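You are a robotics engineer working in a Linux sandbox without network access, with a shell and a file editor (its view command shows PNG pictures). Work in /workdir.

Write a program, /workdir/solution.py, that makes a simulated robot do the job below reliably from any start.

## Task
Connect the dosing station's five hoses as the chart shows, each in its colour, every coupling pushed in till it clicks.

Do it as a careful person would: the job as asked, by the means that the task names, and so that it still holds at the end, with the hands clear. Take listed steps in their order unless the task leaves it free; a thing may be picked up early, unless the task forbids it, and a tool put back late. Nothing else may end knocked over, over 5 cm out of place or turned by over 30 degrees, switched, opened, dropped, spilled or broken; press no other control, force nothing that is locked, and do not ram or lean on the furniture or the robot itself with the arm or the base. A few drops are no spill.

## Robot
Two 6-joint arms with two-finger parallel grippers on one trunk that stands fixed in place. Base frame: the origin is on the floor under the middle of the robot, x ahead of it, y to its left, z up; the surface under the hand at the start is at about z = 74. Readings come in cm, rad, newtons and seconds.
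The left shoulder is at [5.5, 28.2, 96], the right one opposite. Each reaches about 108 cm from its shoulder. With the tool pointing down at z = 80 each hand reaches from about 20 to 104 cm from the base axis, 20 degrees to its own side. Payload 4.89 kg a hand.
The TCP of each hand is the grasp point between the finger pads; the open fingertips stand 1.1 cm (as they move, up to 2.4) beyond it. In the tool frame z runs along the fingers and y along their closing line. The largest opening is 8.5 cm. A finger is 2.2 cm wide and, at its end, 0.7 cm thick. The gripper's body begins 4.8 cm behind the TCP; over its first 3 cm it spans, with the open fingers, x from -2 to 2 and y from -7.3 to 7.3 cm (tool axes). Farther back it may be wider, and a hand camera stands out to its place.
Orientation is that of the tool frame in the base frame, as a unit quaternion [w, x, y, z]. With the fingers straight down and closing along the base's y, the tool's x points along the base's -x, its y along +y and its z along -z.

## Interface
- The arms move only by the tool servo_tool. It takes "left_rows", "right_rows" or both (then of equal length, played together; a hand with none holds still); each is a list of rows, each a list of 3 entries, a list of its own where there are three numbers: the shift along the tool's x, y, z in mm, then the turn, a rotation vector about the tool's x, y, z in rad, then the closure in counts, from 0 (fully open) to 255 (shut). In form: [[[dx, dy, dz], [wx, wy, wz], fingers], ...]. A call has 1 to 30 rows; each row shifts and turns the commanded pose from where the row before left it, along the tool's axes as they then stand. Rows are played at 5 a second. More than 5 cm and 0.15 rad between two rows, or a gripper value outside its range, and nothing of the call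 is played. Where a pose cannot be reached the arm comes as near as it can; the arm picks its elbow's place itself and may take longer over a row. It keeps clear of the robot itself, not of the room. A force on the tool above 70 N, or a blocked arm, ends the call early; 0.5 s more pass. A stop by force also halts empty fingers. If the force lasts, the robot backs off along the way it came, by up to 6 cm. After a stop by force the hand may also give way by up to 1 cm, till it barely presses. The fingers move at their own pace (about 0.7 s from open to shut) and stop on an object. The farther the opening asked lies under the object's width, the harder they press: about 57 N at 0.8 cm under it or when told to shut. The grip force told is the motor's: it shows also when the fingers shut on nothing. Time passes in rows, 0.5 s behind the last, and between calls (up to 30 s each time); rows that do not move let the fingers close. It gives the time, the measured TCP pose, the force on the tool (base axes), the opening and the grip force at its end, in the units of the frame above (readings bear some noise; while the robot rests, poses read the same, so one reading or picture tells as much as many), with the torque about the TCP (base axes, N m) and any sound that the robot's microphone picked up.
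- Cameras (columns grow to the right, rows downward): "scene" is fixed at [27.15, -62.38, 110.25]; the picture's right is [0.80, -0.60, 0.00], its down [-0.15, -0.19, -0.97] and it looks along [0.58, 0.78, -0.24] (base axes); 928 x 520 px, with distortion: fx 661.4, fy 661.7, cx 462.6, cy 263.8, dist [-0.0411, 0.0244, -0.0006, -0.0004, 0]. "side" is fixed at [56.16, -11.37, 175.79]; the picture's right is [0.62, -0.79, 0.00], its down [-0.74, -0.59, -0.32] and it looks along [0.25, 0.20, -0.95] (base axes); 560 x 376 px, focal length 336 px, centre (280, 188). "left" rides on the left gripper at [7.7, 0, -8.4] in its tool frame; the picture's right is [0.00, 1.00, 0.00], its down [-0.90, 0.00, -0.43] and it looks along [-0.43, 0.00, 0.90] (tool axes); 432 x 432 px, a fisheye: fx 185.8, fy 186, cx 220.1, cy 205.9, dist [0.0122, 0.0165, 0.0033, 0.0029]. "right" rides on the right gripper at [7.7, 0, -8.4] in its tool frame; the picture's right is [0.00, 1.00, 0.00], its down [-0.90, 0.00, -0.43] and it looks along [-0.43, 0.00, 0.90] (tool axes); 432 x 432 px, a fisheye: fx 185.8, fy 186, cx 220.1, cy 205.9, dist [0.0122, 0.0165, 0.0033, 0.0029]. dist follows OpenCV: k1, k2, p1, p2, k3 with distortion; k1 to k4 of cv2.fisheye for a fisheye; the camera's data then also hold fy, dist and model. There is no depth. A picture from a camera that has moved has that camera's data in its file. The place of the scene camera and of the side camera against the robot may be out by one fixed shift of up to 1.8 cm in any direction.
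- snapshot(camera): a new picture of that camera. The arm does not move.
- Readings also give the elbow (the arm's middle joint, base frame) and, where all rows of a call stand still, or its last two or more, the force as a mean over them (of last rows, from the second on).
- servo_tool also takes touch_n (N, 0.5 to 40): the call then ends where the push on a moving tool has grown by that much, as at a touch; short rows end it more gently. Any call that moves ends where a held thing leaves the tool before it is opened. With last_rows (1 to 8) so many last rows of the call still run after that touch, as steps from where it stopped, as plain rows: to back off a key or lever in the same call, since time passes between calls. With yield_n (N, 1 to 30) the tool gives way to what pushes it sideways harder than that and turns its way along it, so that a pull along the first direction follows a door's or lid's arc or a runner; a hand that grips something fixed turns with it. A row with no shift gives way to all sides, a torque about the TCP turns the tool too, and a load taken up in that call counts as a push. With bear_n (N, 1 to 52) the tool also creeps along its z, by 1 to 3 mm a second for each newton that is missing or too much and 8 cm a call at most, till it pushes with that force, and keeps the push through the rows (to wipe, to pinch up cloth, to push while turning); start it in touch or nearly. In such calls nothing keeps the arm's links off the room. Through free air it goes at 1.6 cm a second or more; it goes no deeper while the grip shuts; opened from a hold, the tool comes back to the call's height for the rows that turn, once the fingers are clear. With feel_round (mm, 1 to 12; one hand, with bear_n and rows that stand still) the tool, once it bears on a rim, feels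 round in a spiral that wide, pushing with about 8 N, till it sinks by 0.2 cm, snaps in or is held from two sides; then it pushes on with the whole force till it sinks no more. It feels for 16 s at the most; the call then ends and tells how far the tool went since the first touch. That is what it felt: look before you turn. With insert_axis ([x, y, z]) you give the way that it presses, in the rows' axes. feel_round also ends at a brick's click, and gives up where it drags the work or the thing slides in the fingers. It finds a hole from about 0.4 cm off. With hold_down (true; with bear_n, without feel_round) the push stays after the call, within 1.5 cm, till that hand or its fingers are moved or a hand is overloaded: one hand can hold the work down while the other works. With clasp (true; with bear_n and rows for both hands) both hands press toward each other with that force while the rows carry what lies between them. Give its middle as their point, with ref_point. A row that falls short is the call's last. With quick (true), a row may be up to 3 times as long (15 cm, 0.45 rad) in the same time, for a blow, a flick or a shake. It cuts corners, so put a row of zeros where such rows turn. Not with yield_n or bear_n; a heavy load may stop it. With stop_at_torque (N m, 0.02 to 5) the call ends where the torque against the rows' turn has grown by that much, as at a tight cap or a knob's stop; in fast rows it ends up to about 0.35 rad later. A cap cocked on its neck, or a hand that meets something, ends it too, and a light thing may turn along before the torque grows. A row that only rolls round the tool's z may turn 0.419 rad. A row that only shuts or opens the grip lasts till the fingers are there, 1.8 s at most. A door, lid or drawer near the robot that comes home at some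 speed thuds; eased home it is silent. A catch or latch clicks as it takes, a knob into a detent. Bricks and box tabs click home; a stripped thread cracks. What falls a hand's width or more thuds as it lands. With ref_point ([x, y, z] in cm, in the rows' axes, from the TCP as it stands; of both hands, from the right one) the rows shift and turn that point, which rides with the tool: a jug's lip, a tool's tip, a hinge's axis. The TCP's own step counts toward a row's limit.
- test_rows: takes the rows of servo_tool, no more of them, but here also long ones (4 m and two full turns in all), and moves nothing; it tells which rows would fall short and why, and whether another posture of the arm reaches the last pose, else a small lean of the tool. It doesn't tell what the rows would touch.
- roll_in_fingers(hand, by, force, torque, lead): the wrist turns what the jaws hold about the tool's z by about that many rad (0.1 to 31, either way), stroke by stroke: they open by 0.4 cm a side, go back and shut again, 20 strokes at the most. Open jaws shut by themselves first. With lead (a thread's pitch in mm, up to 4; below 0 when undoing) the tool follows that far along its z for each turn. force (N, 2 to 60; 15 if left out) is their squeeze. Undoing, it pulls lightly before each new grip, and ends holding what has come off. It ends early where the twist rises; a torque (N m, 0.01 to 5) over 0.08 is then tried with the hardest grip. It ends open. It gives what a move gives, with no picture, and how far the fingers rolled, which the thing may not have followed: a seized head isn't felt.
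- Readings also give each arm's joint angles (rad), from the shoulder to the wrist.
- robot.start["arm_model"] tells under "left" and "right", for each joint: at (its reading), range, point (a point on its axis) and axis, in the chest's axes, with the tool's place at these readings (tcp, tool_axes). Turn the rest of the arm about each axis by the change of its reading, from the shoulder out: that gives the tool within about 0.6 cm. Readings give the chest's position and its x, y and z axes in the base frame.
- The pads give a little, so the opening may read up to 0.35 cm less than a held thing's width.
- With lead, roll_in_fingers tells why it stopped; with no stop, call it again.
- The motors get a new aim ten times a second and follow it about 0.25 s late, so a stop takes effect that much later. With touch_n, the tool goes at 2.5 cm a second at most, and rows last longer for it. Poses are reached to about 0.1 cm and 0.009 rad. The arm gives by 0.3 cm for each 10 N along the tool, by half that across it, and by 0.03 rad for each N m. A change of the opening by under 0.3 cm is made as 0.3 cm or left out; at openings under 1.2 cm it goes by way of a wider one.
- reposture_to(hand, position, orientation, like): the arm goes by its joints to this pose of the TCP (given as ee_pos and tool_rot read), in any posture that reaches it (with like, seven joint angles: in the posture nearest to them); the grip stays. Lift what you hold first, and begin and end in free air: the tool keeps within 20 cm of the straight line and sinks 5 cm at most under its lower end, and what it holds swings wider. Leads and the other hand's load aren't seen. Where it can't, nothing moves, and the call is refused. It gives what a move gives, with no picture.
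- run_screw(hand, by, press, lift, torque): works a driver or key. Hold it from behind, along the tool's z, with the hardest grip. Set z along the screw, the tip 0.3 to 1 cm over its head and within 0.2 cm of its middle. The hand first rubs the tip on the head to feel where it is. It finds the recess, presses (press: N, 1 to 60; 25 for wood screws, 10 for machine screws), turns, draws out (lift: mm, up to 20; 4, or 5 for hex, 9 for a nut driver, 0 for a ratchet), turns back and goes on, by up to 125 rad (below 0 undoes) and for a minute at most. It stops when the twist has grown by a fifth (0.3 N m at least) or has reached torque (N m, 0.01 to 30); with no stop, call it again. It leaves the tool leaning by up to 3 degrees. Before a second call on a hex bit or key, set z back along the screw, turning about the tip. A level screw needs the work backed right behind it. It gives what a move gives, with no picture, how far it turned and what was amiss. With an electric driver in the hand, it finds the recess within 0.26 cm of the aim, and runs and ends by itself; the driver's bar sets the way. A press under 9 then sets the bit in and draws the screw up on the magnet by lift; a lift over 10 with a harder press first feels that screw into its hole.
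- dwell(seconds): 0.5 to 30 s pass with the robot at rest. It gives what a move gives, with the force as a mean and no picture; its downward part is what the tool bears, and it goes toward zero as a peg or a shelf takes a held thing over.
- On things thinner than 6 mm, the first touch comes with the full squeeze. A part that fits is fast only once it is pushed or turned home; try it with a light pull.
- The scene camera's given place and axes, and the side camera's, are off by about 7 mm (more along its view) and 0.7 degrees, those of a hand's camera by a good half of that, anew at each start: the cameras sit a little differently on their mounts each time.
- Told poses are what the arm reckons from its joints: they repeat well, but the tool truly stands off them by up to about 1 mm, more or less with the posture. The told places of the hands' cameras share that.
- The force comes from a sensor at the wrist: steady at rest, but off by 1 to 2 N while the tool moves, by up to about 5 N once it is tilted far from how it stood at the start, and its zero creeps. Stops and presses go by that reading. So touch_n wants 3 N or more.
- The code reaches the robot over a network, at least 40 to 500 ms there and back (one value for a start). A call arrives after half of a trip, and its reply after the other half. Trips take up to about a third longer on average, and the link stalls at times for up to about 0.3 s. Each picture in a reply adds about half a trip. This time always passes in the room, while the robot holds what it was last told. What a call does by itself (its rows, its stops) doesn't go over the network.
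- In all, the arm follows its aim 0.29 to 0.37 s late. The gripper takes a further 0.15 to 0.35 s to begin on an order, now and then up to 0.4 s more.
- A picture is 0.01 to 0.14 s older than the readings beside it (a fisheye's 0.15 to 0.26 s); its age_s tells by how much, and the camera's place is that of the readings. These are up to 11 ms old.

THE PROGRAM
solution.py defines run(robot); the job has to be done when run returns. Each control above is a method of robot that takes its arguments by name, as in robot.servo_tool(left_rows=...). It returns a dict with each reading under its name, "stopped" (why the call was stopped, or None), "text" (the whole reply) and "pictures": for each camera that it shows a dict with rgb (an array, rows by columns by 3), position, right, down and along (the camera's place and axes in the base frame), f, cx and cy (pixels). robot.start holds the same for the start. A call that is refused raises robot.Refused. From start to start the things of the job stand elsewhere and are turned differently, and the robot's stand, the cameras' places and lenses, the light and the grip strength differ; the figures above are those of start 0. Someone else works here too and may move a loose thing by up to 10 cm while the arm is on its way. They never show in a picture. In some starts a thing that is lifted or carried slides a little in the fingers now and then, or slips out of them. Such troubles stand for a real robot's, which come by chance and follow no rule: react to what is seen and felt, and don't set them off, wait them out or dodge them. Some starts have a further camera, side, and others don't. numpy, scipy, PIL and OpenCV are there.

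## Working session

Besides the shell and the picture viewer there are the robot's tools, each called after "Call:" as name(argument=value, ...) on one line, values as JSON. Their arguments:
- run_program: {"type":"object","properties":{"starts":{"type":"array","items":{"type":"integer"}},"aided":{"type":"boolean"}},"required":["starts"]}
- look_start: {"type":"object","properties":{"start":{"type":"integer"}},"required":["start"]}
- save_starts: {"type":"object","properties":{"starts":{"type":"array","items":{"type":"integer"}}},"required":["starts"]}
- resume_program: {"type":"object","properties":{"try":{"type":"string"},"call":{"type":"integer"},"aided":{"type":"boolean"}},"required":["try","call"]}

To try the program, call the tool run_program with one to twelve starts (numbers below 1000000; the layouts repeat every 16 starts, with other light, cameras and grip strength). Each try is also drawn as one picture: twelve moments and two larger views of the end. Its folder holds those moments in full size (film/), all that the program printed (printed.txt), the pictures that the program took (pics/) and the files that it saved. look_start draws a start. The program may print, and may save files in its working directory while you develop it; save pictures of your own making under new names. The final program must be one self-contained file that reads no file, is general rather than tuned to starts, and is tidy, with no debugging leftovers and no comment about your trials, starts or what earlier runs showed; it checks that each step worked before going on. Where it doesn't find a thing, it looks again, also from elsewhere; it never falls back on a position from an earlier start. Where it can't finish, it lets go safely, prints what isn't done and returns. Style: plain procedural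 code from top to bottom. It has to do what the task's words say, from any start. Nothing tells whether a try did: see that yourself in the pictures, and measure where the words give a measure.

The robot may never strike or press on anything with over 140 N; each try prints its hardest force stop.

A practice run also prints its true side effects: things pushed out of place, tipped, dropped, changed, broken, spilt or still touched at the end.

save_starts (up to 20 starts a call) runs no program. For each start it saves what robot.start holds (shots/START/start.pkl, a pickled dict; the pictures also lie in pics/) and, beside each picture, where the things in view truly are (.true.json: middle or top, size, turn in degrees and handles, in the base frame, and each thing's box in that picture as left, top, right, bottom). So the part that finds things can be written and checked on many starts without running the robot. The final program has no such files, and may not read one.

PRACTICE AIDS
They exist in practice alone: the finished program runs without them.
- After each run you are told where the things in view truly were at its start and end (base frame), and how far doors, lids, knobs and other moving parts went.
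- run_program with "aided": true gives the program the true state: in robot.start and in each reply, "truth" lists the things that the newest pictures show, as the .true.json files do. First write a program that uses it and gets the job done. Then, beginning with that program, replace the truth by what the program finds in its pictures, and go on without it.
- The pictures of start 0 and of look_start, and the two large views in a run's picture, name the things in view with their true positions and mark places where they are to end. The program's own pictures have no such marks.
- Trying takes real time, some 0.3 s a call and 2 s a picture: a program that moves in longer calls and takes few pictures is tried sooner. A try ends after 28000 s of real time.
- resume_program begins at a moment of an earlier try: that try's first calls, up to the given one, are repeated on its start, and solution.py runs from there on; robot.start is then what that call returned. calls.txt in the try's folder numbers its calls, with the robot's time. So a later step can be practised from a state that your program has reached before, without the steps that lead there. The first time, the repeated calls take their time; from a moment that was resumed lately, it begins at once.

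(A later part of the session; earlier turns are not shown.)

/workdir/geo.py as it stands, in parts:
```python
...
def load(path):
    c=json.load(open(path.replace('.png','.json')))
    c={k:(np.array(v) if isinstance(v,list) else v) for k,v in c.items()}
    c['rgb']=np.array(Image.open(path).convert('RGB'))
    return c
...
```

View /workdir/v/a.png

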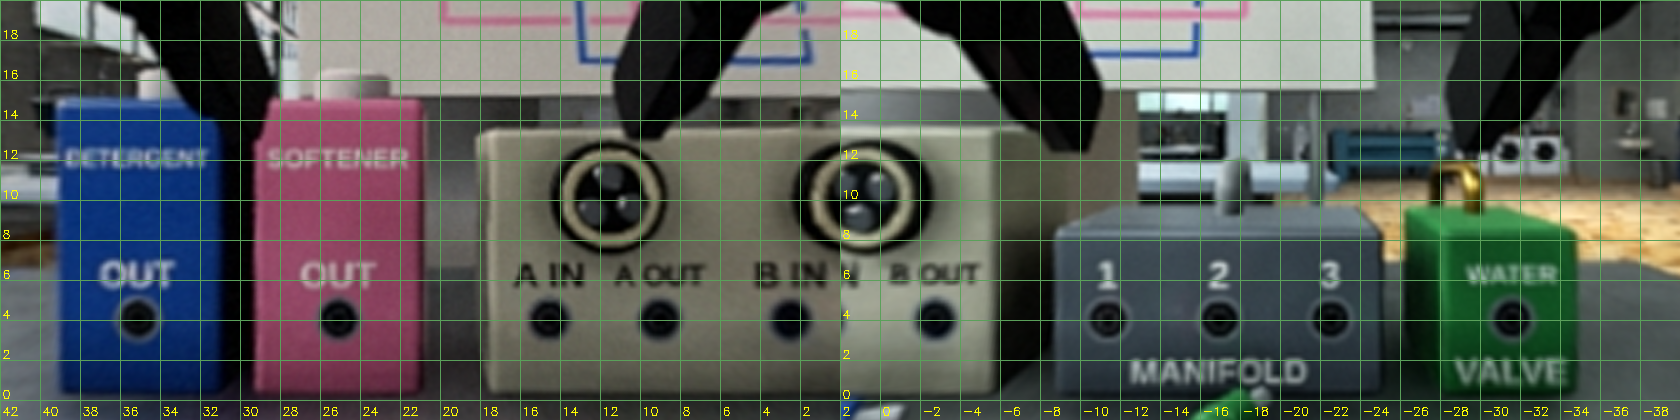

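View /workdir/v/b.png

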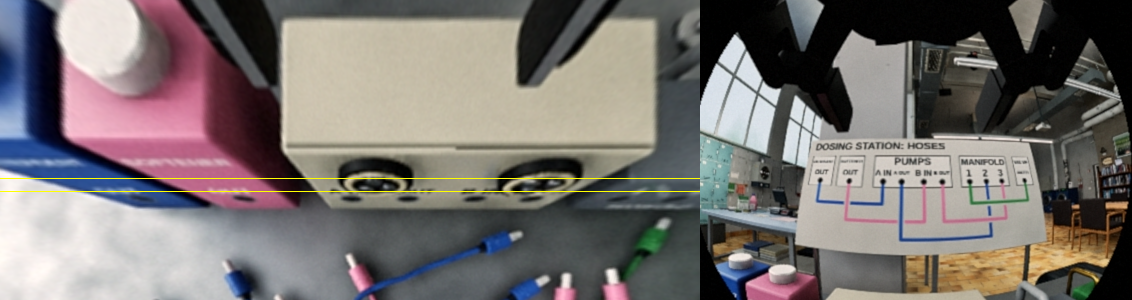

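```bash
cd /workdir
mkdir -p src; cat > src/10_head.py <<'EOF'
"""Connect the dosing station's five hoses as its chart shows.

Lengths are in cm. Once the station is found, all work is done in its frame: the origin is
on the table under the row of ports, x points into the station, y to the left, z up.
"""
import itertools

import cv2
import numpy as np
from scipy import ndimage
from scipy.optimize import least_squares
from scipy.spatial.transform import Rotation

HANDS = ('left', 'right')
SIDE = {'left': 1, 'right': -1}
COLOURS = ('blue', 'pink', 'green')
AHEAD, LEFT, UP = np.eye(3)

# The station: its ports from left to right, and its bulk as (front x, right y, left y, top z).
PORT_NAMES = ('DETERGENT OUT', 'SOFTENER OUT', 'A IN', 'A OUT', 'B IN', 'B OUT',
              'MANIFOLD 1', 'MANIFOLD 2', 'MANIFOLD 3', 'WATER')
PORTS = np.array([[0, y, 4] for y in (34, 24, 13.5, 8, 1.5, -4, -12.5, -18, -23.5, -32.5)], float)
BULK = ((0, 20, 38, 15), (1.5, 20, 38, 17.5), (0, -7, 17, 13.5), (-1.1, 7.9, 13.6, 13),
        (-1.1, -4.1, 1.6, 13), (0, -36, -7, 8.8), (2.5, -36, -7, 14))
TABLE_HEIGHT = 74

# A coupling, from its tip backward: white stem, coloured sleeve, black nut, then the hose.
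STEM, SLEEVE, NUT = 1.6, 2.6, 0.8
STEM_RADIUS, SLEEVE_RADIUS, NUT_RADIUS, HOSE_RADIUS = 0.4, 0.9, 0.48, 0.3
HOSE_LENGTH = 40

# The grasp: the tool leans back so that its body clears the station while the stem goes in.
LEAN = np.radians(25)
TIP_AHEAD, TCP_ABOVE = 4.1, 1.85
FINGER_REACH = 2.4
TRAVEL_HEIGHT = 21
EOF
cat > src/20_motion.py <<'EOF'


# ---------------------------------------------------------------- moving

def turn_about_z(angle):
    return Rotation.from_rotvec(angle * UP).as_matrix()


def heading(yaw, pitch=0.0):
    return np.array([np.cos(yaw) * np.cos(pitch), np.sin(yaw) * np.cos(pitch), np.sin(pitch)])


def wrap(angle):
    return (angle + np.pi) % (2 * np.pi) - np.pi


def tool_axes(yaw, lean):
    """The fingers point down and by `lean` ahead; the camera is behind them."""
    return turn_about_z(yaw) @ Rotation.from_rotvec(-lean * LEFT).as_matrix() @ np.diag([-1.0, 1.0, -1.0])


def counts(opening):
    return int(np.clip(round(np.interp(opening, (0, 5.24, 8.5), (254, 100, 0))), 0, 255))


def told_pose(job, hand):
    w, x, y, z = job['reading'][hand + '_tool_rot']
    return np.array(job['reading'][hand + '_ee_pos'], float), Rotation.from_quat([x, y, z, w]).as_matrix()


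def to_station(job, hand, place, axes):
    origin, turn = job['frame'][hand]
    return turn.T @ (place - origin), turn.T @ axes


def to_base(job, hand, place, axes):
    origin, turn = job['frame'][hand]
    return origin + turn @ place, turn @ axes


def pose(job, hand):
    return to_station(job, hand, *told_pose(job, hand))


def aim(job, hand):
    return to_station(job, hand, *job['aim'][hand])


def force(job, hand):
    return job['frame'][hand][1].T @ np.array(job['reading'][hand + '_ft_force'], float)


def rows_between(start, end, closure, step, turn=0.13):
    (p0, r0), (p1, r1) = start, end
    twist = Rotation.from_matrix(r0.T @ r1).as_rotvec()
    n = int(max(1, np.ceil(np.linalg.norm(p1 - p0) / step), np.ceil(np.linalg.norm(twist) / turn)))
    return [[((r0 @ Rotation.from_rotvec(twist * i / n).as_matrix()).T @ (p1 - p0) * 10 / n).tolist(),
             (twist / n).tolist(), closure] for i in range(n)]


def move(job, hand, *poses, opening=None, step=4.0, rest=0, touch=None):
    """Lead the TCP in straight lines through the poses; tells whether it arrived unstopped."""
    if opening is not None:
        job['closure'][hand] = counts(opening)
    closure = job['closure'][hand]
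    way = [job['aim'][hand]] + [to_base(job, hand, np.array(p, float), r) for p, r in poses]
    rows = [row for a, b in zip(way, way[1:]) for row in rows_between(a, b, closure, step)]
    rows += [[[0, 0, 0], [0, 0, 0], closure]] * rest
    options = {'touch_n': touch} if touch else {}
    job['heard'] = ''
    for first in range(0, len(rows), 30):
        reply = job['robot'].servo_tool(**{hand + '_rows': rows[first:first + 30]}, **options)
        job['reading'] = reply
        job['heard'] += ' '.join(line for line in reply['text'].splitlines() if line.startswith('heard'))
        if reply['stopped']:
            break
    place, axes = told_pose(job, hand)
    arrived = not reply['stopped'] and np.linalg.norm(place - way[-1][0]) < 1.5
    if arrived:
        job['aim'][hand] = way[-1]
    elif len(way) == 2 and "on the row's line" in (reply['stopped'] or ''):
        line = way[1][0] - way[0][0]
        job['aim'][hand] = way[0][0] + line * ((place - way[0][0]) @ line) / (line @ line), way[1][1]
    else:
        job['aim'][hand] = place, axes
    return arrived


def shift(job, hand, by, **options):
    place, axes = aim(job, hand)
    return move(job, hand, (place + by, axes), **options)


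def set_opening(job, hand, opening):
    move(job, hand, opening=opening, rest=2)
    return job['reading'][hand + '_width']


def settle(job, hand):
    """Take out what lies between the pose asked for and the pose reached."""
    wanted = aim(job, hand)
    place, axes = pose(job, hand)
    if np.linalg.norm(place - wanted[0]) > 0.09 or Rotation.from_matrix(axes.T @ wanted[1]).magnitude() > 0.014:
        job['aim'][hand] = told_pose(job, hand)
        move(job, hand, wanted, rest=1)
EOF
cat > src/30_camera.py <<'EOF'


# ---------------------------------------------------------------- the hand cameras

def mounted(picture, mount, frame):
    """A picture with its camera's true place and axes in the station's frame."""
    origin, turn = frame
    told = np.array([picture['right'], picture['down'], picture['along']], float)
    axes = Rotation.from_rotvec(mount[3:]).as_matrix() @ told @ turn
    return dict(picture, place=turn.T @ (picture['position'] + mount[:3] @ told - origin), axes=axes)


def look(job, hand):
    picture = job['robot'].snapshot(camera=hand)['pictures'][hand]
    return mounted(picture, job['mount'][hand], job['frame'][hand])


def lens(view, angle):
    k, square = view['dist'], angle * angle
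    return 1 + square * (k[0] + square * (k[1] + square * (k[2] + square * k[3])))


def project(view, points):
    x, y, z = np.moveaxis((points - view['place']) @ view['axes'].T, -1, 0)
    radius = np.hypot(x, y) + 1e-9
    angle = np.arctan2(radius, z)
    scale = angle * lens(view, angle) / radius
    return np.stack([view['cx'] + view['f'] * x * scale, view['cy'] + view['fy'] * y * scale], -1)


def rays(view, pixels):
    x, y = (pixels[..., 0] - view['cx']) / view['f'], (pixels[..., 1] - view['cy']) / view['fy']
    radius = np.hypot(x, y) + 1e-9
    angle = radius
    for _ in range(8):
        angle = radius / lens(view, angle)
    scale = np.sin(angle) / radius
    return np.stack([x * scale, y * scale, np.cos(angle)], -1) @ view['axes']


def sample(image, pixels):
    """The image at any array of (column, row) pairs; black outside."""
    flat = pixels.reshape(-1, 2).astype(np.float32)
    padded = np.pad(flat, ((0, -len(flat) % 1024), (0, 0))).reshape(-1, 1024, 2)
    values = cv2.remap(image, padded, None, cv2.INTER_LINEAR)
    return values.reshape((-1,) + image.shape[2:])[:len(flat)].reshape(pixels.shape[:-1] + image.shape[2:])


def in_sight(view, points):
    """Whether points are well inside the lens's circle and short of the fingers."""
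    direction = (points - view['place']) @ view['axes'].T
    direction /= np.linalg.norm(direction, axis=-1, keepdims=True)
    return (direction[..., 2] > 0.47) & (direction[..., 1] < 0.14)


def grid(origin, row_step, rows, column_step, columns):
    return origin + np.arange(rows)[:, None, None] * row_step + np.arange(columns)[None, :, None] * column_step
EOF
cat > src/40_station.py <<'EOF'


# ---------------------------------------------------------------- finding the station

def port_likeness(view, points, spokes=12):
    """How much a black disc in a lighter rim shows at each point of an upright face."""
    shade = np.log(view['rgb'].max(-1).astype(np.float32) + 25)
    angles = np.arange(spokes) * 2 * np.pi / spokes
    ring = np.stack([0 * angles, np.cos(angles), np.sin(angles)], -1)
    rise = (sample(shade, project(view, points[..., None, :] + 1.08 * ring))
            - sample(shade, project(view, points[..., None, :] + 0.72 * ring)))
    return (rise.mean(-1) - 0.5 * rise.std(-1)) * in_sight(view, points)


def search_station(view):
    """The frame in which the row of ports fits a picture best, and how well it fits."""
    step, corner = 0.25, np.array([64.0, -70.0, TABLE_HEIGHT + PORTS[0, 2]])
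    likeness = port_likeness(view, grid(corner, step * AHEAD, 160, step * LEFT, 560), 8)
    likeness = ndimage.maximum_filter(np.clip(likeness, 0, 0.5), 2)
    best = (-1, None)
    for yaw in np.radians(np.arange(-15, 15.1, 0.5)):
        offsets = np.round(PORTS @ turn_about_z(yaw).T / step)[:, :2]
        total = sum(ndimage.shift(likeness, -offset, order=0) for offset in offsets)
        if total.max() > best[0]:
            row, column = np.unravel_index(total.argmax(), total.shape)
            best = total.max(), (corner + [row * step, column * step, -PORTS[0, 2]], turn_about_z(yaw))
    return best


def sight_ports(view, reach):
    """The pixels of the ports that show clearly within `reach` of where they are expected."""
    step = reach / 12
    found = []
    for index, port in enumerate(PORTS):
        towards = port - view['place']
        distance = np.linalg.norm(towards)
        if distance > 38 or towards[0] < 0.5 * distance or not in_sight(view, port - [0, 0, -1.2]):
            continue
        places = grid(port - reach * (LEFT + UP), step * LEFT, 25, step * UP, 25)
        likeness = port_likeness(view, places, 24)
        row, column = np.unravel_index(likeness.argmax(), likeness.shape)
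        if likeness.max() > 0.12 and 0 < row < 24 and 0 < column < 24:
            weight = np.clip(likeness - 0.7 * likeness.max(), 0, None)
            found.append((index, project(view, np.tensordot(weight, places) / weight.sum())))
    return found


def fit_mount(pictures, mount, frame):
    """Fit how the camera sits on the hand and where the station stands to the ports in the pictures."""
    def unpack(values):
        return values[:6], (values[6:9], turn_about_z(values[9]))

    def misses(values):
        views = [mounted(picture, *unpack(values)) for picture in pictures]
        pixels = [project(views[k], PORTS[index]) - pixel for k, index, pixel in sightings]
        return np.concatenate(pixels + [values[:3] * 0.2, values[3:6] * 10, [(values[8] - TABLE_HEIGHT) * 0.2]])

    values = np.r_[mount, frame[0], np.arctan2(frame[1][1, 0], frame[1][0, 0])]
    for reach in (1.8, 0.7, 0.45):
        sightings = [(k, index, pixel) for k, picture in enumerate(pictures)
                     for index, pixel in sight_ports(mounted(picture, *unpack(values)), reach)]
        if len(sightings) < 3 * len(pictures):
            return None
        fit = least_squares(misses, values, loss='soft_l1', f_scale=0.3, x_scale='jac')
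        values = fit.x
    return unpack(values) if np.median(np.abs(fit.fun)) < 0.4 else None


def find_station(job):
    """Look for the row of ports from well back, with either hand and from several places."""
    for x, y in ((58, 20), (62, 12), (52, 28)):
        for hand in HANDS:
            stand = np.array([x, SIDE[hand] * y, TABLE_HEIGHT + 20]), tool_axes(-SIDE[hand] * 0.25, np.radians(42))
            move(job, hand, stand, opening=8.5, rest=2)
            score, frame = search_station(look(job, hand))
            if score > 1.8:
                job['frame'] = {'left': frame, 'right': frame}
                return True
            park(job, hand)
    return False


def calibrate(job, hand):
    """View the ports from several sides to learn how the camera truly sits on the hand."""
    stands = ((-11, 14, 15, 0, 58), (-9, 22, 12, -38, 35), (-6.5, 15, 13, 0, 22),
              (-9, 9, 12, 38, 35), (-9, 12, 9, 0, 45))
    pictures = []
    for aside in (0, 4):
        for x, y, z, yaw, lean in stands:
            place = np.array([x, SIDE[hand] * (y + aside), z])
            move(job, hand, (place, tool_axes(np.radians(SIDE[hand] * yaw), np.radians(lean))), rest=2)
            pictures.append(look(job, hand))
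        fit = fit_mount(pictures, job['mount'][hand], job['frame'][hand])
        if fit:
            job['mount'][hand], job['frame'][hand] = fit
            return True
    return False


def park(job, hand):
    """Take the hand up, back and out to its own side."""
    place, axes = job['aim'][hand]
    height = TABLE_HEIGHT + TRAVEL_HEIGHT + 5
    way = [(np.r_[place[:2], max(place[2], height - 5)], axes)] if place[2] < height - 6 else []
    way.append((np.array([52, SIDE[hand] * 44, height]), tool_axes(0, 0)))
    move(job, hand, *[to_station(job, hand, *p) for p in way])
    job['parked'].add(hand)


def new_job(robot):
    job = {'robot': robot, 'reading': robot.start, 'heard': '', 'parked': set(),
           'frame': {hand: (np.zeros(3), np.eye(3)) for hand in HANDS},
           'mount': {hand: np.zeros(6) for hand in HANDS}, 'closure': {hand: 0 for hand in HANDS}}
    job['aim'] = {hand: told_pose(job, hand) for hand in HANDS}
    return job
EOF
cat > dev_tail.py <<'EOF'


import pickle as _pickle, sys as _sys, traceback as _tb, time as _time
_run = run
_log = []
_jobs = []
_new_job = new_job
def new_job(robot):
    _jobs.append(_new_job(robot)); return _jobs[-1]
class _Rec:
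    def __init__(self, robot):
        self._r = robot; self.start = robot.start; self.Refused = robot.Refused
    def __getattr__(self, name):
        def call(**kw):
            f = _sys._getframe(1); stack = []
            while f and len(stack) < 7:
                stack.append(f.f_code.co_name); f = f.f_back
            r = getattr(self._r, name)(**kw)
            j = _jobs[-1] if _jobs else {}
            _log.append({'name': name, 'kw': kw, 'reply': r, 'stack': stack, 'frame': dict(j.get('frame', {})), 'mount': dict(j.get('mount', {})),
                         'plugged': _pickle.loads(_pickle.dumps(j.get('plugged')))})
            return r
        return call
_print = print
def print(*a):
    _log_print.append((len(_log), ' '.join(str(x) for x in a)))
_log_print = []
def run(robot):
    t = _time.time()
    try:
        _run(_Rec(robot))
    except Exception:
        _log_print.append((len(_log), 'CRASH ' + _tb.format_exc()[-900:]))
    _pickle.dump(_log, open('log.pkl', 'wb'))
    open('trace.txt', 'w').write('\n'.join('%d %s' % p for p in _log_print) + '\n')
    _print(_log_print[-1][1][-600:] if _log_print else '', '| real s', int(_time.time() - t))
EOF
cat > build.py <<'EOF'
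import glob,sys,re
s=''.join(open(f).read() for f in sorted(glob.glob('src/*.py')))
open('core.py','w').write(s)
if len(sys.argv)>2: s+=open(sys.argv[2]).read()
if len(sys.argv)>1: s+=open('dev_tail.py').read()
else: s=re.sub(r'(?m)^.*# DBG\n','',s)
open('solution.py','w').write(s)
compile(s,'solution.py','exec')
EOF
cat > exp1.py <<'EOF'
def run(robot):
    job = new_job(robot)
    park(job,'right')
    print(find_station(job), job['frame']['left'])
    for hand in HANDS:
        ok = calibrate(job, hand)
        print(hand, ok, job['mount'][hand].round(4), job['frame'][hand][0].round(2), job['frame'][hand][1][1,0].round(4))
        move(job, hand, ([-12, SIDE[hand]*8, 32], tool_axes(0, np.radians(72))), rest=2); look(job, hand)
        for y in (5, 22):
            move(job, hand, ([-10, SIDE[hand]*y, 22], tool_axes(0, 0)), rest=2); look(job, hand)
        tr = [t for t in job['reading']['truth'] if 'coupling' in t['name']] if isinstance(job['reading']['truth'], list) else [t for t in job['reading']['truth']['things'] if 'coupling' in t['name']]
        tr.sort(key=lambda t: abs(t['centre'][1] - SIDE[hand]*15))
        for t in tr[:3]:
            yaw = np.clip(np.radians(t['yaw'] + 90), -.5, .5)
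            c, _ = to_station(job, hand, np.array(t['centre']), np.eye(3))
            p = c - 2 * heading(yaw) + [0, 0, 8]
            p[0] = min(p[0], -6)
            move(job, hand, (p, tool_axes(yaw, LEAN)), opening=3.4, rest=2); look(job, hand)
        park(job, hand)
    print('ok')
EOF
python3 build.py dev exp1.py; cat > t1.py <<'EOF'
from core import *
import geo,time
for n in ('025_left','048_right'):
    c=geo.load(f'runs/005_start0/pics/{n}.png')
    t=time.time();print(search_station(mounted(c,np.zeros(6),(np.zeros(3),np.eye(3)))),time.time()-t)
for hand,ids in (('left',(28,30,32,35,37,39)),('right',(50,53,55,58,60,62))):
    cs=[geo.load(f'runs/005_start0/pics/{i:03d}_{hand}.png') for i in ids]
    t=time.time();print(fit_mount(cs[:1]+cs[2:4],np.zeros(6),(np.array([89.,1.3,74]),np.eye(3))),time.time()-t)
EOF
python3 t1.py
```

```text
(np.float32(1.2362639), (array([89.75,  0.75, 74.  ]), array([[1., 0., 0.],
       [0., 1., 0.],
       [0., 0., 1.]]))) 0.5340754985809326
(np.float32(2.0391645), (array([87.75,  0.5 , 74.  ]), array([[ 0.99939083,  0.0348995 ,  0.        ],
       [-0.0348995 ,  0.99939083,  0.        ],
       [ 0.        ,  0.        ,  1.        ]]))) 0.4637129306793213
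(array([ 0.28985488, -0.04145927,  0.03892027, -0.0007248 ,  0.00089438,
        0.00308147]), (array([89.56114011,  1.10812127, 74.12916763]), array([[ 9.9999953e-01,  9.6980313e-04,  0.0000000e+00],
       [-9.6980313e-04,  9.9999953e-01,  0.0000000e+00],
       [ 0.0000000e+00,  0.0000000e+00,  1.0000000e+00]]))) 0.22977042198181152
(array([-6.64840255e-02,  5.04530257e-01,  1.70724025e-01,  2.72789798e-04,
       -3.89668231e-03, -2.49512824e-03]), (array([89.5287679 ,  1.06811017, 74.10571035]), array([[ 0.99999529,  0.0030702 ,  0.        ],
       [-0.0030702 ,  0.99999529,  0.        ],
       [ 0.        ,  0.        ,  1.        ]]))) 0.22663521766662598
```

```bash
cd /workdir; python3 - <<'EOF'
s=open('src/40_station.py').read()
s=s.replace("def port_likeness(view, points, spokes=12):","def port_likeness(view, points, spokes, inner, outer):")
s=s.replace("+ 1.08 * ring","+ outer * ring").replace("+ 0.72 * ring","+ inner * ring")
s=s.replace("step * LEFT, 560), 8)","step * LEFT, 560), 8, 0.45, 1.35)").replace("port_likeness(view, places, 24)","port_likeness(view, places, 24, 0.72, 1.08)")
s=s.replace("if score > 1.8:","print('search', score, frame[0])  # DBG\n            if score > 1.8:")
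open('src/40_station.py','w').write(s)
EOF
python3 build.py dev exp1.py; python3 t1.py | head -6
```

```text
(np.float32(2.2480779), (array([ 89.5 , -19.25,  74.  ]), array([[ 0.99756405, -0.06975647,  0.        ],
       [ 0.06975647,  0.99756405,  0.        ],
       [ 0.        ,  0.        ,  1.        ]]))) 0.49802422523498535
(np.float32(2.914693), (array([87.5,  0.5, 74. ]), array([[ 0.99904822,  0.04361939,  0.        ],
       [-0.04361939,  0.99904822,  0.        ],
       [ 0.        ,  0.        ,  1.        ]]))) 0.4274477958679199
```

Call:
run_program(starts=[1,6,7,8,10,14], aided=true)

```text
start 1: the program ran to its end; ended at 64 s after 49 calls; force stops 0; side effects: none; picture: runs/006_start1/film.png
truly, at the start (base frame, cm): blue hose middle [50.3, 24.5, 74.4]; blue coupling middle [62.3, 29.8, 74.9], turned -86.0 degrees; blue coupling middle [62.9, 20.8, 74.9], turned -86.0 degrees; pink hose middle [62.8, 15.3, 74.4]; pink coupling middle [74.6, 21.3, 74.9], turned -85.0 degrees; pink coupling middle [75.5, 12.3, 74.9], turned -85.0 degrees; blue hose middle [61.5, -5.2, 74.4]; blue coupling middle [73.7, -0.8, 74.9], turned -88.0 degrees; blue coupling middle [74.0, -9.8, 74.9], turned -88.0 degrees; pink hose middle [52.2, -14.2, 74.4]; pink coupling middle [64.9, -10.8, 74.9], turned -95.0 degrees; pink coupling middle [64.1, -19.8, 74.9], turned -95.0 degrees; green hose middle [53.5, -34.1, 74.4]; green coupling middle [65.7, -29.2, 74.9], turned -88.0 degrees; green coupling middle [66.0, -38.2, 74.9], turned -88.0 degrees
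truly, at the end (base frame, cm): blue hose middle [50.3, 24.5, 74.4]; blue coupling middle [62.3, 29.8, 74.9], turned -86.0 degrees; blue coupling middle [62.9, 20.8, 74.9], turned -86.0 degrees; pink hose middle [62.8, 15.3, 74.4]; pink coupling middle [74.6, 21.3, 74.9], turned -85.0 degrees; pink coupling middle [75.5, 12.3, 74.9], turned -85.0 degrees; blue hose middle [61.5, -5.2, 74.4]; blue coupling middle [73.7, -0.8, 74.9], turned -88.0 degrees; blue coupling middle [74.0, -9.8, 74.9], turned -88.0 degrees; pink hose middle [52.2, -14.2, 74.4]; pink coupling middle [64.9, -10.8, 74.9], turned -95.0 degrees; pink coupling middle [64.1, -19.8, 74.9], turned -95.0 degrees; green hose middle [53.5, -34.1, 74.4]; green coupling middle [65.7, -29.2, 74.9], turned -88.0 degrees; green coupling middle [66.0, -38.2, 74.9], turned -88.0 degrees
ok | real s 73

start 6: the program ran to its end; ended at 68 s after 49 calls; force stops 0; side effects: none; picture: runs/006_start6/film.png
truly, at the start (base frame, cm): blue hose middle [58.7, 33.9, 74.5]; blue coupling middle [71.4, 30.0, 74.9], turned -127.0 degrees; blue coupling middle [65.5, 22.7, 74.9], turned -129.0 degrees; pink hose middle [67.4, 22.2, 74.4]; pink coupling middle [80.5, 21.2, 74.9], turned -114.0 degrees; pink coupling middle [76.8, 13.0, 74.9], turned -114.0 degrees; blue hose middle [67.0, -7.3, 74.4]; blue coupling middle [77.1, 1.5, 74.9], turned -68.0 degrees; blue coupling middle [79.9, -7.1, 74.9], turned -68.0 degrees; pink hose middle [60.0, -15.5, 74.8]; pink coupling middle [72.1, -18.8, 74.9], turned -125.0 degrees; pink coupling middle [69.4, -24.0, 74.9], turned -114.0 degrees; green hose middle [68.0, -25.3, 74.4]; green coupling middle [81.1, -24.6, 74.9], turned -108.0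 degrees; green coupling middle [78.6, -33.3, 74.9], turned -107.0 degrees
truly, at the end (base frame, cm): blue hose middle [58.7, 33.9, 74.5]; blue coupling middle [71.4, 30.0, 74.9], turned -127.0 degrees; blue coupling middle [65.5, 22.7, 74.9], turned -129.0 degrees; pink hose middle [67.4, 22.2, 74.4]; pink coupling middle [80.5, 21.2, 74.9], turned -114.0 degrees; pink coupling middle [76.8, 13.0, 74.9], turned -114.0 degrees; blue hose middle [67.0, -7.3, 74.4]; blue coupling middle [77.1, 1.5, 74.9], turned -68.0 degrees; blue coupling middle [79.9, -7.1, 74.9], turned -68.0 degrees; pink hose middle [60.0, -15.5, 74.8]; pink coupling middle [72.1, -18.8, 74.9], turned -125.0 degrees; pink coupling middle [69.4, -24.0, 74.9], turned -114.0 degrees; green hose middle [68.0, -25.3, 74.4]; green coupling middle [81.1, -24.6, 74.9], turned -108.0 degrees; green coupling middle [78.6, -33.3, 74.9], turned -107.0 degrees
ok | real s 76

start 7: the program ran to its end; ended at 67 s after 49 calls; force stops 0; side effects: none; picture: runs/006_start7/film.png
truly, at the start (base frame, cm): blue hose middle [65.1, 35.9, 74.6]; blue coupling middle [78.0, 35.4, 74.9], turned -114.0 degrees; blue coupling middle [74.9, 26.6, 74.9], turned -114.0 degrees; pink hose middle [73.8, 38.4, 74.4]; pink coupling middle [87.1, 37.7, 74.9], turned -112.0 degrees; pink coupling middle [83.1, 29.5, 74.9], turned -112.0 degrees; blue hose middle [71.2, 12.9, 74.6]; blue coupling middle [82.2, 19.6, 74.9], turned -79.0 degrees; blue coupling middle [84.2, 11.6, 74.9], turned -76.0 degrees; pink hose middle [63.0, 6.9, 74.4]; pink coupling middle [75.5, 10.9, 74.9], turned -92.0 degrees; pink coupling middle [75.1, 1.9, 74.9], turned -93.0 degrees; green hose middle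 [68.8, -13.1, 74.4]; green coupling middle [81.9, -14.3, 74.9], turned -115.0 degrees; green coupling middle [78.0, -22.5, 74.9], turned -115.0 degrees
truly, at the end (base frame, cm): blue hose middle [65.1, 35.9, 74.6]; blue coupling middle [78.0, 35.4, 74.9], turned -114.0 degrees; blue coupling middle [74.9, 26.6, 74.9], turned -114.0 degrees; pink hose middle [73.8, 38.4, 74.4]; pink coupling middle [87.1, 37.7, 74.9], turned -112.0 degrees; pink coupling middle [83.1, 29.5, 74.9], turned -112.0 degrees; blue hose middle [71.2, 12.9, 74.6]; blue coupling middle [82.2, 19.6, 74.9], turned -79.0 degrees; blue coupling middle [84.2, 11.6, 74.9], turned -76.0 degrees; pink hose middle [63.0, 6.9, 74.4]; pink coupling middle [75.5, 10.9, 74.9], turned -92.0 degrees; pink coupling middle [75.1, 1.9, 74.9], turned -93.0 degrees; green hose middle [68.8, -13.1, 74.4]; green coupling middle [81.9, -14.3, 74.9], turned -115.0 degrees; green coupling middle [78.0, -22.5, 74.9], turned -115.0 degrees; book middle [38.0, -80.0, 83.5], turned -83.0 degrees
ok | real s 75

start 8: the program ran to its end; ended at 80 s after 49 calls; force stops 0; side effects: none; picture: runs/006_start8/film.png
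truly, at the start (base frame, cm): blue hose middle [54.2, 44.8, 74.4]; blue coupling middle [67.1, 46.8, 74.9], turned -101.0 degrees; blue coupling middle [65.4, 37.9, 74.9], turned -101.0 degrees; pink hose middle [54.9, 17.3, 74.7]; pink coupling middle [67.4, 21.9, 74.9], turned -90.0 degrees; pink coupling middle [67.0, 11.9, 74.9], turned -94.0 degrees; blue hose middle [60.9, 17.1, 74.4]; blue coupling middle [70.5, 26.1, 74.9], turned -66.0 degrees; blue coupling middle [74.0, 17.8, 74.9], turned -68.0 degrees; pink hose middle [61.5, 8.7, 74.9]; pink coupling middle [73.0, 12.9, 74.9], turned -84.0 degrees; pink coupling middle [73.8, 3.9, 74.9], turned -84.0 degrees; green hose middle [49.2, -19.3, 74.4]; green coupling middle [60.2, -12.0, 74.9], turned -77.0 degrees; green coupling middle [62.3, -20.8, 74.9], turned -76.0 degrees
truly, at the end (base frame, cm): blue hose middle [54.2, 44.8, 74.4]; blue coupling middle [67.1, 46.8, 74.9], turned -101.0 degrees; blue coupling middle [65.4, 37.9, 74.9], turned -101.0 degrees; pink hose middle [54.9, 17.3, 74.7]; pink coupling middle [67.4, 21.9, 74.9], turned -90.0 degrees; pink coupling middle [67.0, 11.9, 74.9], turned -94.0 degrees; blue hose middle [60.9, 17.1, 74.4]; blue coupling middle [70.5, 26.1, 74.9], turned -66.0 degrees; blue coupling middle [74.0, 17.8, 74.9], turned -68.0 degrees; pink hose middle [61.5, 8.7, 74.9]; pink coupling middle [73.0, 12.9, 74.9], turned -84.0 degrees; pink coupling middle [73.8, 3.9, 74.9], turned -84.0 degrees; green hose middle [49.2, -19.3, 74.4]; green coupling middle [60.2, -12.0, 74.9], turned -77.0 degrees; green coupling middle [62.3, -20.8, 74.9], turned -76.0 degrees
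ok | real s 86

start 10: the program ran to its end; ended at 66 s after 49 calls; force stops 0; side effects: none; picture: runs/006_start10/film.png
truly, at the start (base frame, cm): blue hose middle [54.1, 41.8, 74.4]; blue coupling middle [66.5, 46.1, 74.9], turned -91.0 degrees; blue coupling middle [66.3, 37.1, 74.9], turned -91.0 degrees; pink hose middle [59.9, 17.9, 74.6]; pink coupling middle [72.3, 21.4, 74.9], turned -94.0 degrees; pink coupling middle [72.2, 14.3, 74.9], turned -87.0 degrees; blue hose middle [60.5, 12.4, 74.7]; blue coupling middle [72.7, 17.3, 74.9], turned -98.0 degrees; blue coupling middle [71.4, 8.5, 74.9], turned -97.0 degrees; pink hose middle [51.5, 6.0, 74.7]; pink coupling middle [64.3, 9.0, 74.9], turned -96.0 degrees; pink coupling middle [63.2, 0.2, 74.9], turned -97.0 degrees; green hose middle [61.2, -15.7, 74.4]; green coupling middle [73.5, -11.0, 74.9], turned -89.0 degrees; green coupling middle [73.6, -20.0, 74.9], turned -89.0 degrees
truly, at the end (base frame, cm): blue hose middle [54.1, 41.8, 74.4]; blue coupling middle [66.5, 46.1, 74.9], turned -91.0 degrees; blue coupling middle [66.3, 37.1, 74.9], turned -91.0 degrees; pink hose middle [59.9, 17.9, 74.6]; pink coupling middle [72.3, 21.4, 74.9], turned -94.0 degrees; pink coupling middle [72.2, 14.3, 74.9], turned -87.0 degrees; blue hose middle [60.5, 12.4, 74.7]; blue coupling middle [72.7, 17.3, 74.9], turned -98.0 degrees; blue coupling middle [71.4, 8.5, 74.9], turned -97.0 degrees; pink hose middle [51.5, 6.0, 74.7]; pink coupling middle [64.3, 9.0, 74.9], turned -96.0 degrees; pink coupling middle [63.2, 0.2, 74.9], turned -97.0 degrees; green hose middle [61.2, -15.7, 74.4]; green coupling middle [73.5, -11.0, 74.9], turned -89.0 degrees; green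 coupling middle [73.6, -20.0, 74.9], turned -89.0 degrees
ok | real s 72

start 14: the program ran to its end; ended at 76 s after 49 calls; force stops 0; side effects: none; picture: runs/006_start14/film.png
truly, at the start (base frame, cm): blue hose middle [71.6, 21.5, 74.4]; blue coupling middle [81.3, 30.3, 74.9], turned -68.0 degrees; blue coupling middle [84.7, 22.0, 74.9], turned -68.0 degrees; pink hose middle [64.5, -4.1, 74.8]; pink coupling middle [76.2, 2.1, 74.9], turned -79.0 degrees; pink coupling middle [77.0, -5.5, 74.9], turned -76.0 degrees; blue hose middle [65.3, -5.2, 74.6]; blue coupling middle [78.6, -3.0, 74.9], turned -103.0 degrees; blue coupling middle [75.4, -14.9, 74.9], turned -112.0 degrees; pink hose middle [66.5, -17.7, 74.4]; pink coupling middle [79.2, -17.8, 74.9], turned -112.0 degrees; pink coupling middle [77.1, -25.5, 74.9], turned -107.0 degrees; green hose middle [73.2, -25.2, 74.6]; green coupling middle [86.0, -24.0, 74.9], turned -106.0 degrees; green coupling middle [84.2, -32.8, 74.9], turned -105.0 degrees
truly, at the end (base frame, cm): blue hose middle [71.6, 21.5, 74.4]; blue coupling middle [81.3, 30.3, 74.9], turned -68.0 degrees; blue coupling middle [84.7, 22.0, 74.9], turned -68.0 degrees; pink hose middle [64.5, -4.1, 74.8]; pink coupling middle [76.2, 2.1, 74.9], turned -79.0 degrees; pink coupling middle [77.0, -5.5, 74.9], turned -76.0 degrees; blue hose middle [65.3, -5.2, 74.6]; blue coupling middle [78.6, -3.0, 74.9], turned -103.0 degrees; blue coupling middle [75.4, -14.9, 74.9], turned -112.0 degrees; pink hose middle [66.5, -17.7, 74.4]; pink coupling middle [79.2, -17.8, 74.9], turned -112.0 degrees; pink coupling middle [77.1, -25.5, 74.9], turned -107.0 degrees; green hose middle [73.2, -25.2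, 74.6]; green coupling middle [86.0, -24.0, 74.9], turned -106.0 degrees; green coupling middle [84.2, -32.8, 74.9], turned -105.0 degrees
ok | real s 81
```

```bash
cd /workdir; for d in $(ls -d runs/* | tail -6); do echo $d; cat $d/trace.txt; done
```

```text
runs/006_start1
3 search 4.612139 [79.  -3.5 74. ]
3 True (array([79. , -3.5, 74. ]), array([[ 0.99996192,  0.00872654,  0.        ],
       [-0.00872654,  0.99996192,  0.        ],
       [ 0.        ,  0.        ,  1.        ]]))
13 left True [-0.123  -0.0892  0.5963  0.01   -0.001  -0.0021] [79.56 -4.01 73.8 ] 0.0031
36 right True [ 0.5208  0.0179 -0.8102  0.0034 -0.0032 -0.003 ] [79.39 -3.98 74.08] -0.001
49 ok
runs/006_start10
3 search 5.0 [78.5  11.75 74.  ]
3 True (array([78.5 , 11.75, 74.  ]), array([[ 0.9998477 ,  0.01745241,  0.        ],
       [-0.01745241,  0.9998477 ,  0.        ],
       [ 0.        ,  0.        ,  1.        ]]))
13 left True [0.3429 0.5016 0.5785 0.0025 0.0023 0.0094] [79.55 11.03 73.99] 0.0003
36 right True [-0.1637 -0.1593  0.0863  0.0082  0.0025 -0.0053] [79.52 10.99 74.  ] -0.0013
49 ok
runs/006_start14
3 search 5.0 [90.  -8.5 74. ]
3 True (array([90. , -8.5, 74. ]), array([[ 0.9998477 ,  0.01745241,  0.        ],
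       [-0.01745241,  0.9998477 ,  0.        ],
       [ 0.        ,  0.        ,  1.        ]]))
13 left True [-0.4275  0.0726  0.7955  0.0019  0.0042 -0.0038] [89.56 -9.04 74.1 ] -0.0001
36 right True [ 0.1019 -0.2349  0.0308  0.0063  0.006   0.0011] [89.48 -8.83 74.02] 0.0001
49 ok
runs/006_start6
3 search 5.0 [84.25 -3.5  74.  ]
3 True (array([84.25, -3.5 , 74.  ]), array([[ 0.99939083,  0.0348995 ,  0.        ],
       [-0.0348995 ,  0.99939083,  0.        ],
       [ 0.        ,  0.        ,  1.        ]]))
13 left True [-0.1223  0.0323  1.0398  0.0054 -0.0028  0.0033] [84.55 -4.08 74.13] -0.0017
36 right True [ 0.133   0.1255  0.2961  0.0106  0.0077 -0.0009] [84.48 -3.86 74.04] -0.0033
49 ok
runs/006_start7
3 search 5.0 [88.75 10.75 74.  ]
3 True (array([88.75, 10.75, 74.  ]), array([[ 0.9998477 ,  0.01745241,  0.        ],
       [-0.01745241,  0.9998477 ,  0.        ],
       [ 0.        ,  0.        ,  1.        ]]))
13 left True [ 0.1488 -0.2662  0.0667  0.0161 -0.0074 -0.0053] [89.54 10.97 74.01] 0.0004
36 right True [ 0.4129  0.021   0.1086  0.0015 -0.001  -0.0075] [89.54 11.04 74.05] -0.0015
49 ok
runs/006_start8
3 search 4.9153185 [79.5 11.5 74. ]
3 True (array([79.5, 11.5, 74. ]), array([[ 0.99996192,  0.00872654,  0.        ],
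       [-0.00872654,  0.99996192,  0.        ],
       [ 0.        ,  0.        ,  1.        ]]))
13 left True [-2.735e-01  2.956e-01 -6.256e-01  6.000e-04 -1.500e-03  2.500e-03] [79.44 10.98 73.99] 0.0002
36 right True [ 0.1847 -0.1615 -0.5527  0.0006  0.005  -0.0021] [79.54 11.04 74.06] 0.0002
49 ok
```

```bash
cd /workdir; sed -i 's/if score > 1.8:/if score > 3.6:/' src/40_station.py; cat > dv.py <<'EOF'
import pickle,glob,numpy as np,cv2
from PIL import Image
import core
def log(d): return pickle.load(open(d+'/log.pkl','rb'))
def truth(e):
    t=e['reply'].get('truth',[]); return t['things'] if isinstance(t,dict) else t
def views(d,L=None):
    out=[]
    for i,e in enumerate(L or log(d)):
        if e['name']=='snapshot':
            h=e['kw']['camera']
            v=core.mounted(e['reply']['pictures'][h],e['mount'][h],e['frame'][h]);o,R=e['frame'][h]
            v.update(hand=h,call=i+1,stack=e['stack'],plugged=e.get('plugged'),truth=[dict(t,c=R.T@(np.array(t['centre'])-o),yaw_=np.radians(t.get('yaw',0)+90)) for t in truth(e) if 'coupling' in t['name']],hoses=[t for t in truth(e) if 'hose' in t['name']])
            out.append(v)
    return out
def tile(ims,cols,out='v/a.png'):
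    h=max(i.shape[0] for i in ims);w=max(i.shape[1] for i in ims)
    M=np.zeros((h*((len(ims)+cols-1)//cols),w*cols,3),np.uint8)
    for k,i in enumerate(ims):
        if i.ndim==2:i=np.dstack([i]*3)
        M[k//cols*h:k//cols*h+i.shape[0],k%cols*w:k%cols*w+i.shape[1]]=i
    Image.fromarray(M).save(out)
EOF
cat > t1.py <<'EOF'
from dv import *
from core import *
ims=[]
for d in sorted(glob.glob('runs/006*')):
    V=views(d)
    for k in (7,8,19):
        v=V[k]
        ims.append(sample(v['rgb'],project(v,grid(np.array([2,52,.6]),-.2*AHEAD,200,-.2*LEFT,520))))
tile(ims,3)
EOF
python3 t1.py
```

```text
(no output)
```

View /workdir/v/a.png

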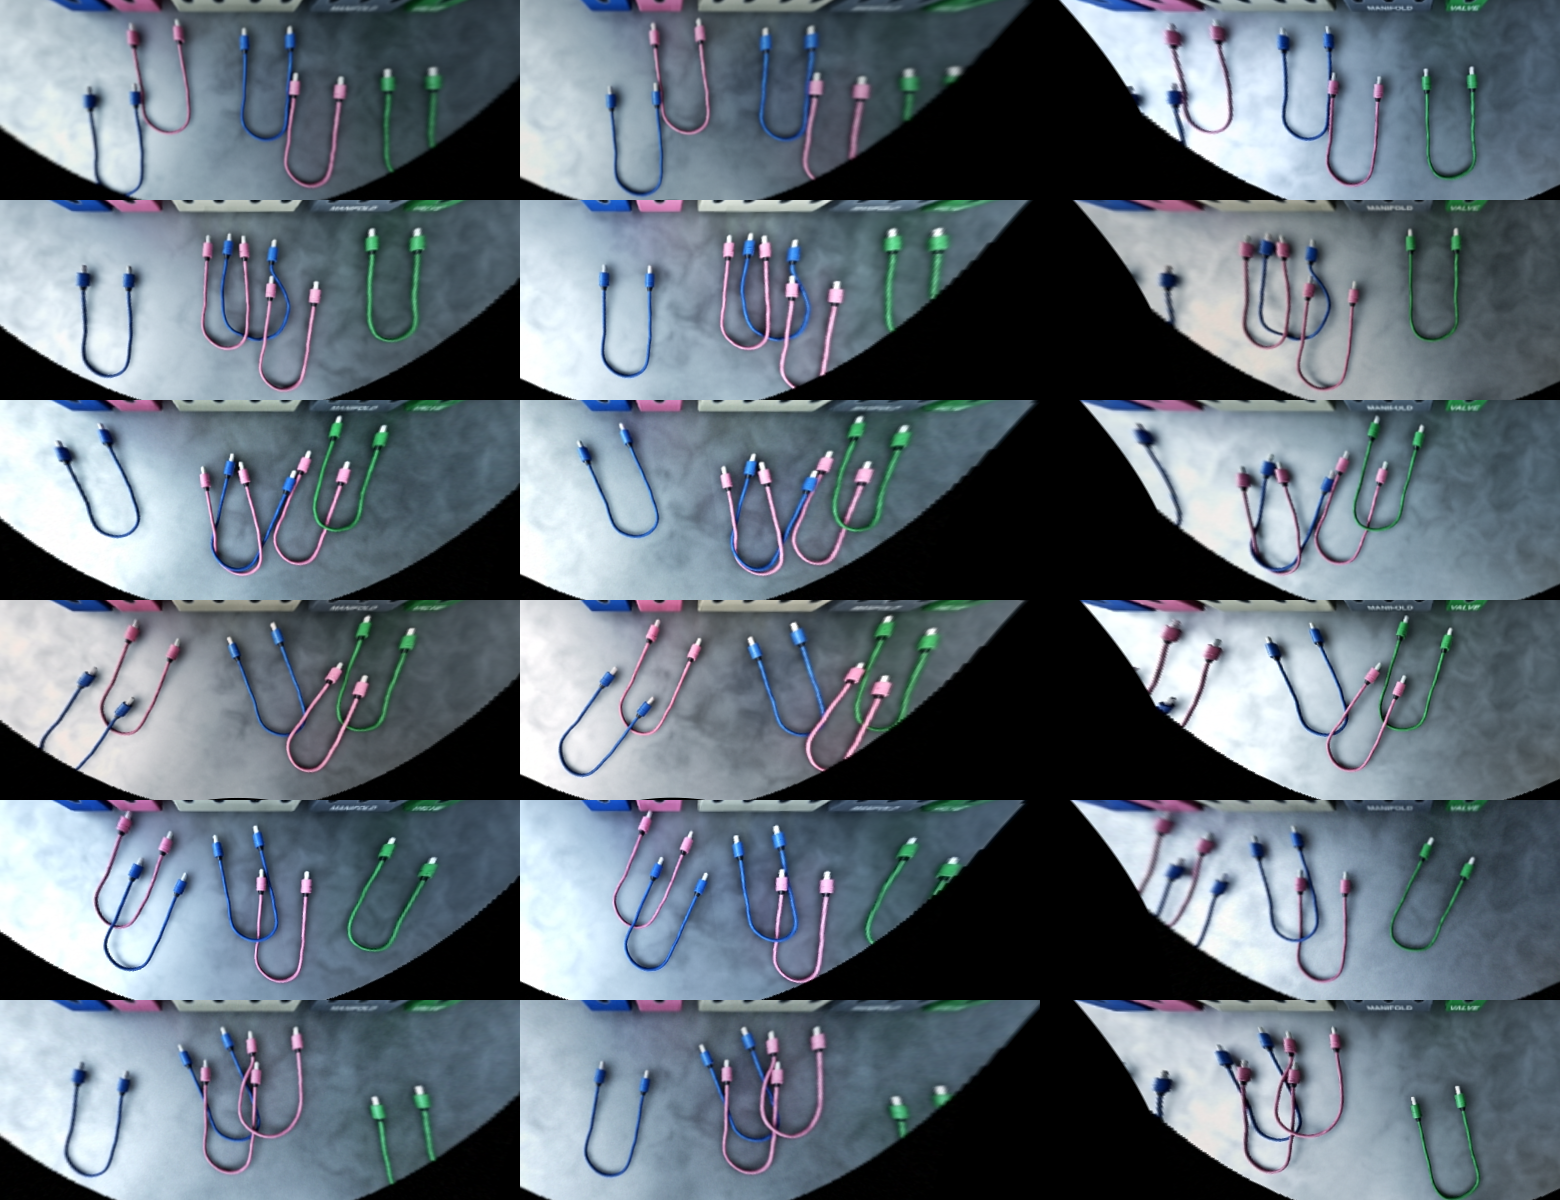

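```bash
cd /workdir
cat > t1.py <<'EOF'
from dv import *
from core import *
import matplotlib; matplotlib.use('Agg'); import matplotlib.pyplot as plt
fig,ax=plt.subplots(2,3,figsize=(13,8))
for a,d in zip(ax.flat,sorted(glob.glob('runs/006*'))):
    V=views(d)
    for k in (7,8,18,19):
        v=V[k]
        bg=cv2.medianBlur(v['rgb'],25).astype(np.float32)
        l=np.log((v['rgb']+12.)/(bg+12)).astype(np.float32)
        P=grid(np.array([-2,v['place'][1]+25,.6]),-.2*AHEAD,150,-.2*LEFT,250)
        m=sample(l,project(v,P))[in_sight(v,P)]
        a.plot(m[:,0]-m[:,1],m[:,2]-(m[:,0]+m[:,1])/2,'k,',alpha=.2)
        for t in v['truth']:
            if abs(t['c'][1]-v['place'][1])<28:
                q=sample(l,project(v,(t['c']-.8*heading(t['yaw_']))[None]))[0]
                a.plot(q[0]-q[1],q[2]-(q[0]+q[1])/2,'o',color={'b':'b','p':'m','g':'g'}[t['name'][0]],ms=4)
    a.set_xlim(-1.5,1.2);a.set_ylim(-.7,1.7);a.grid()
plt.tight_layout();plt.savefig('v/a.png',dpi=80)
EOF
python3 t1.py
```

```text
Traceback (most recent call last):
  File "/workdir/t1.py", line 3, in <module>
    import matplotlib; matplotlib.use('Agg'); import matplotlib.pyplot as plt
    ^^^^^^^^^^^^^^^^^
ModuleNotFoundError: No module named 'matplotlib'
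```

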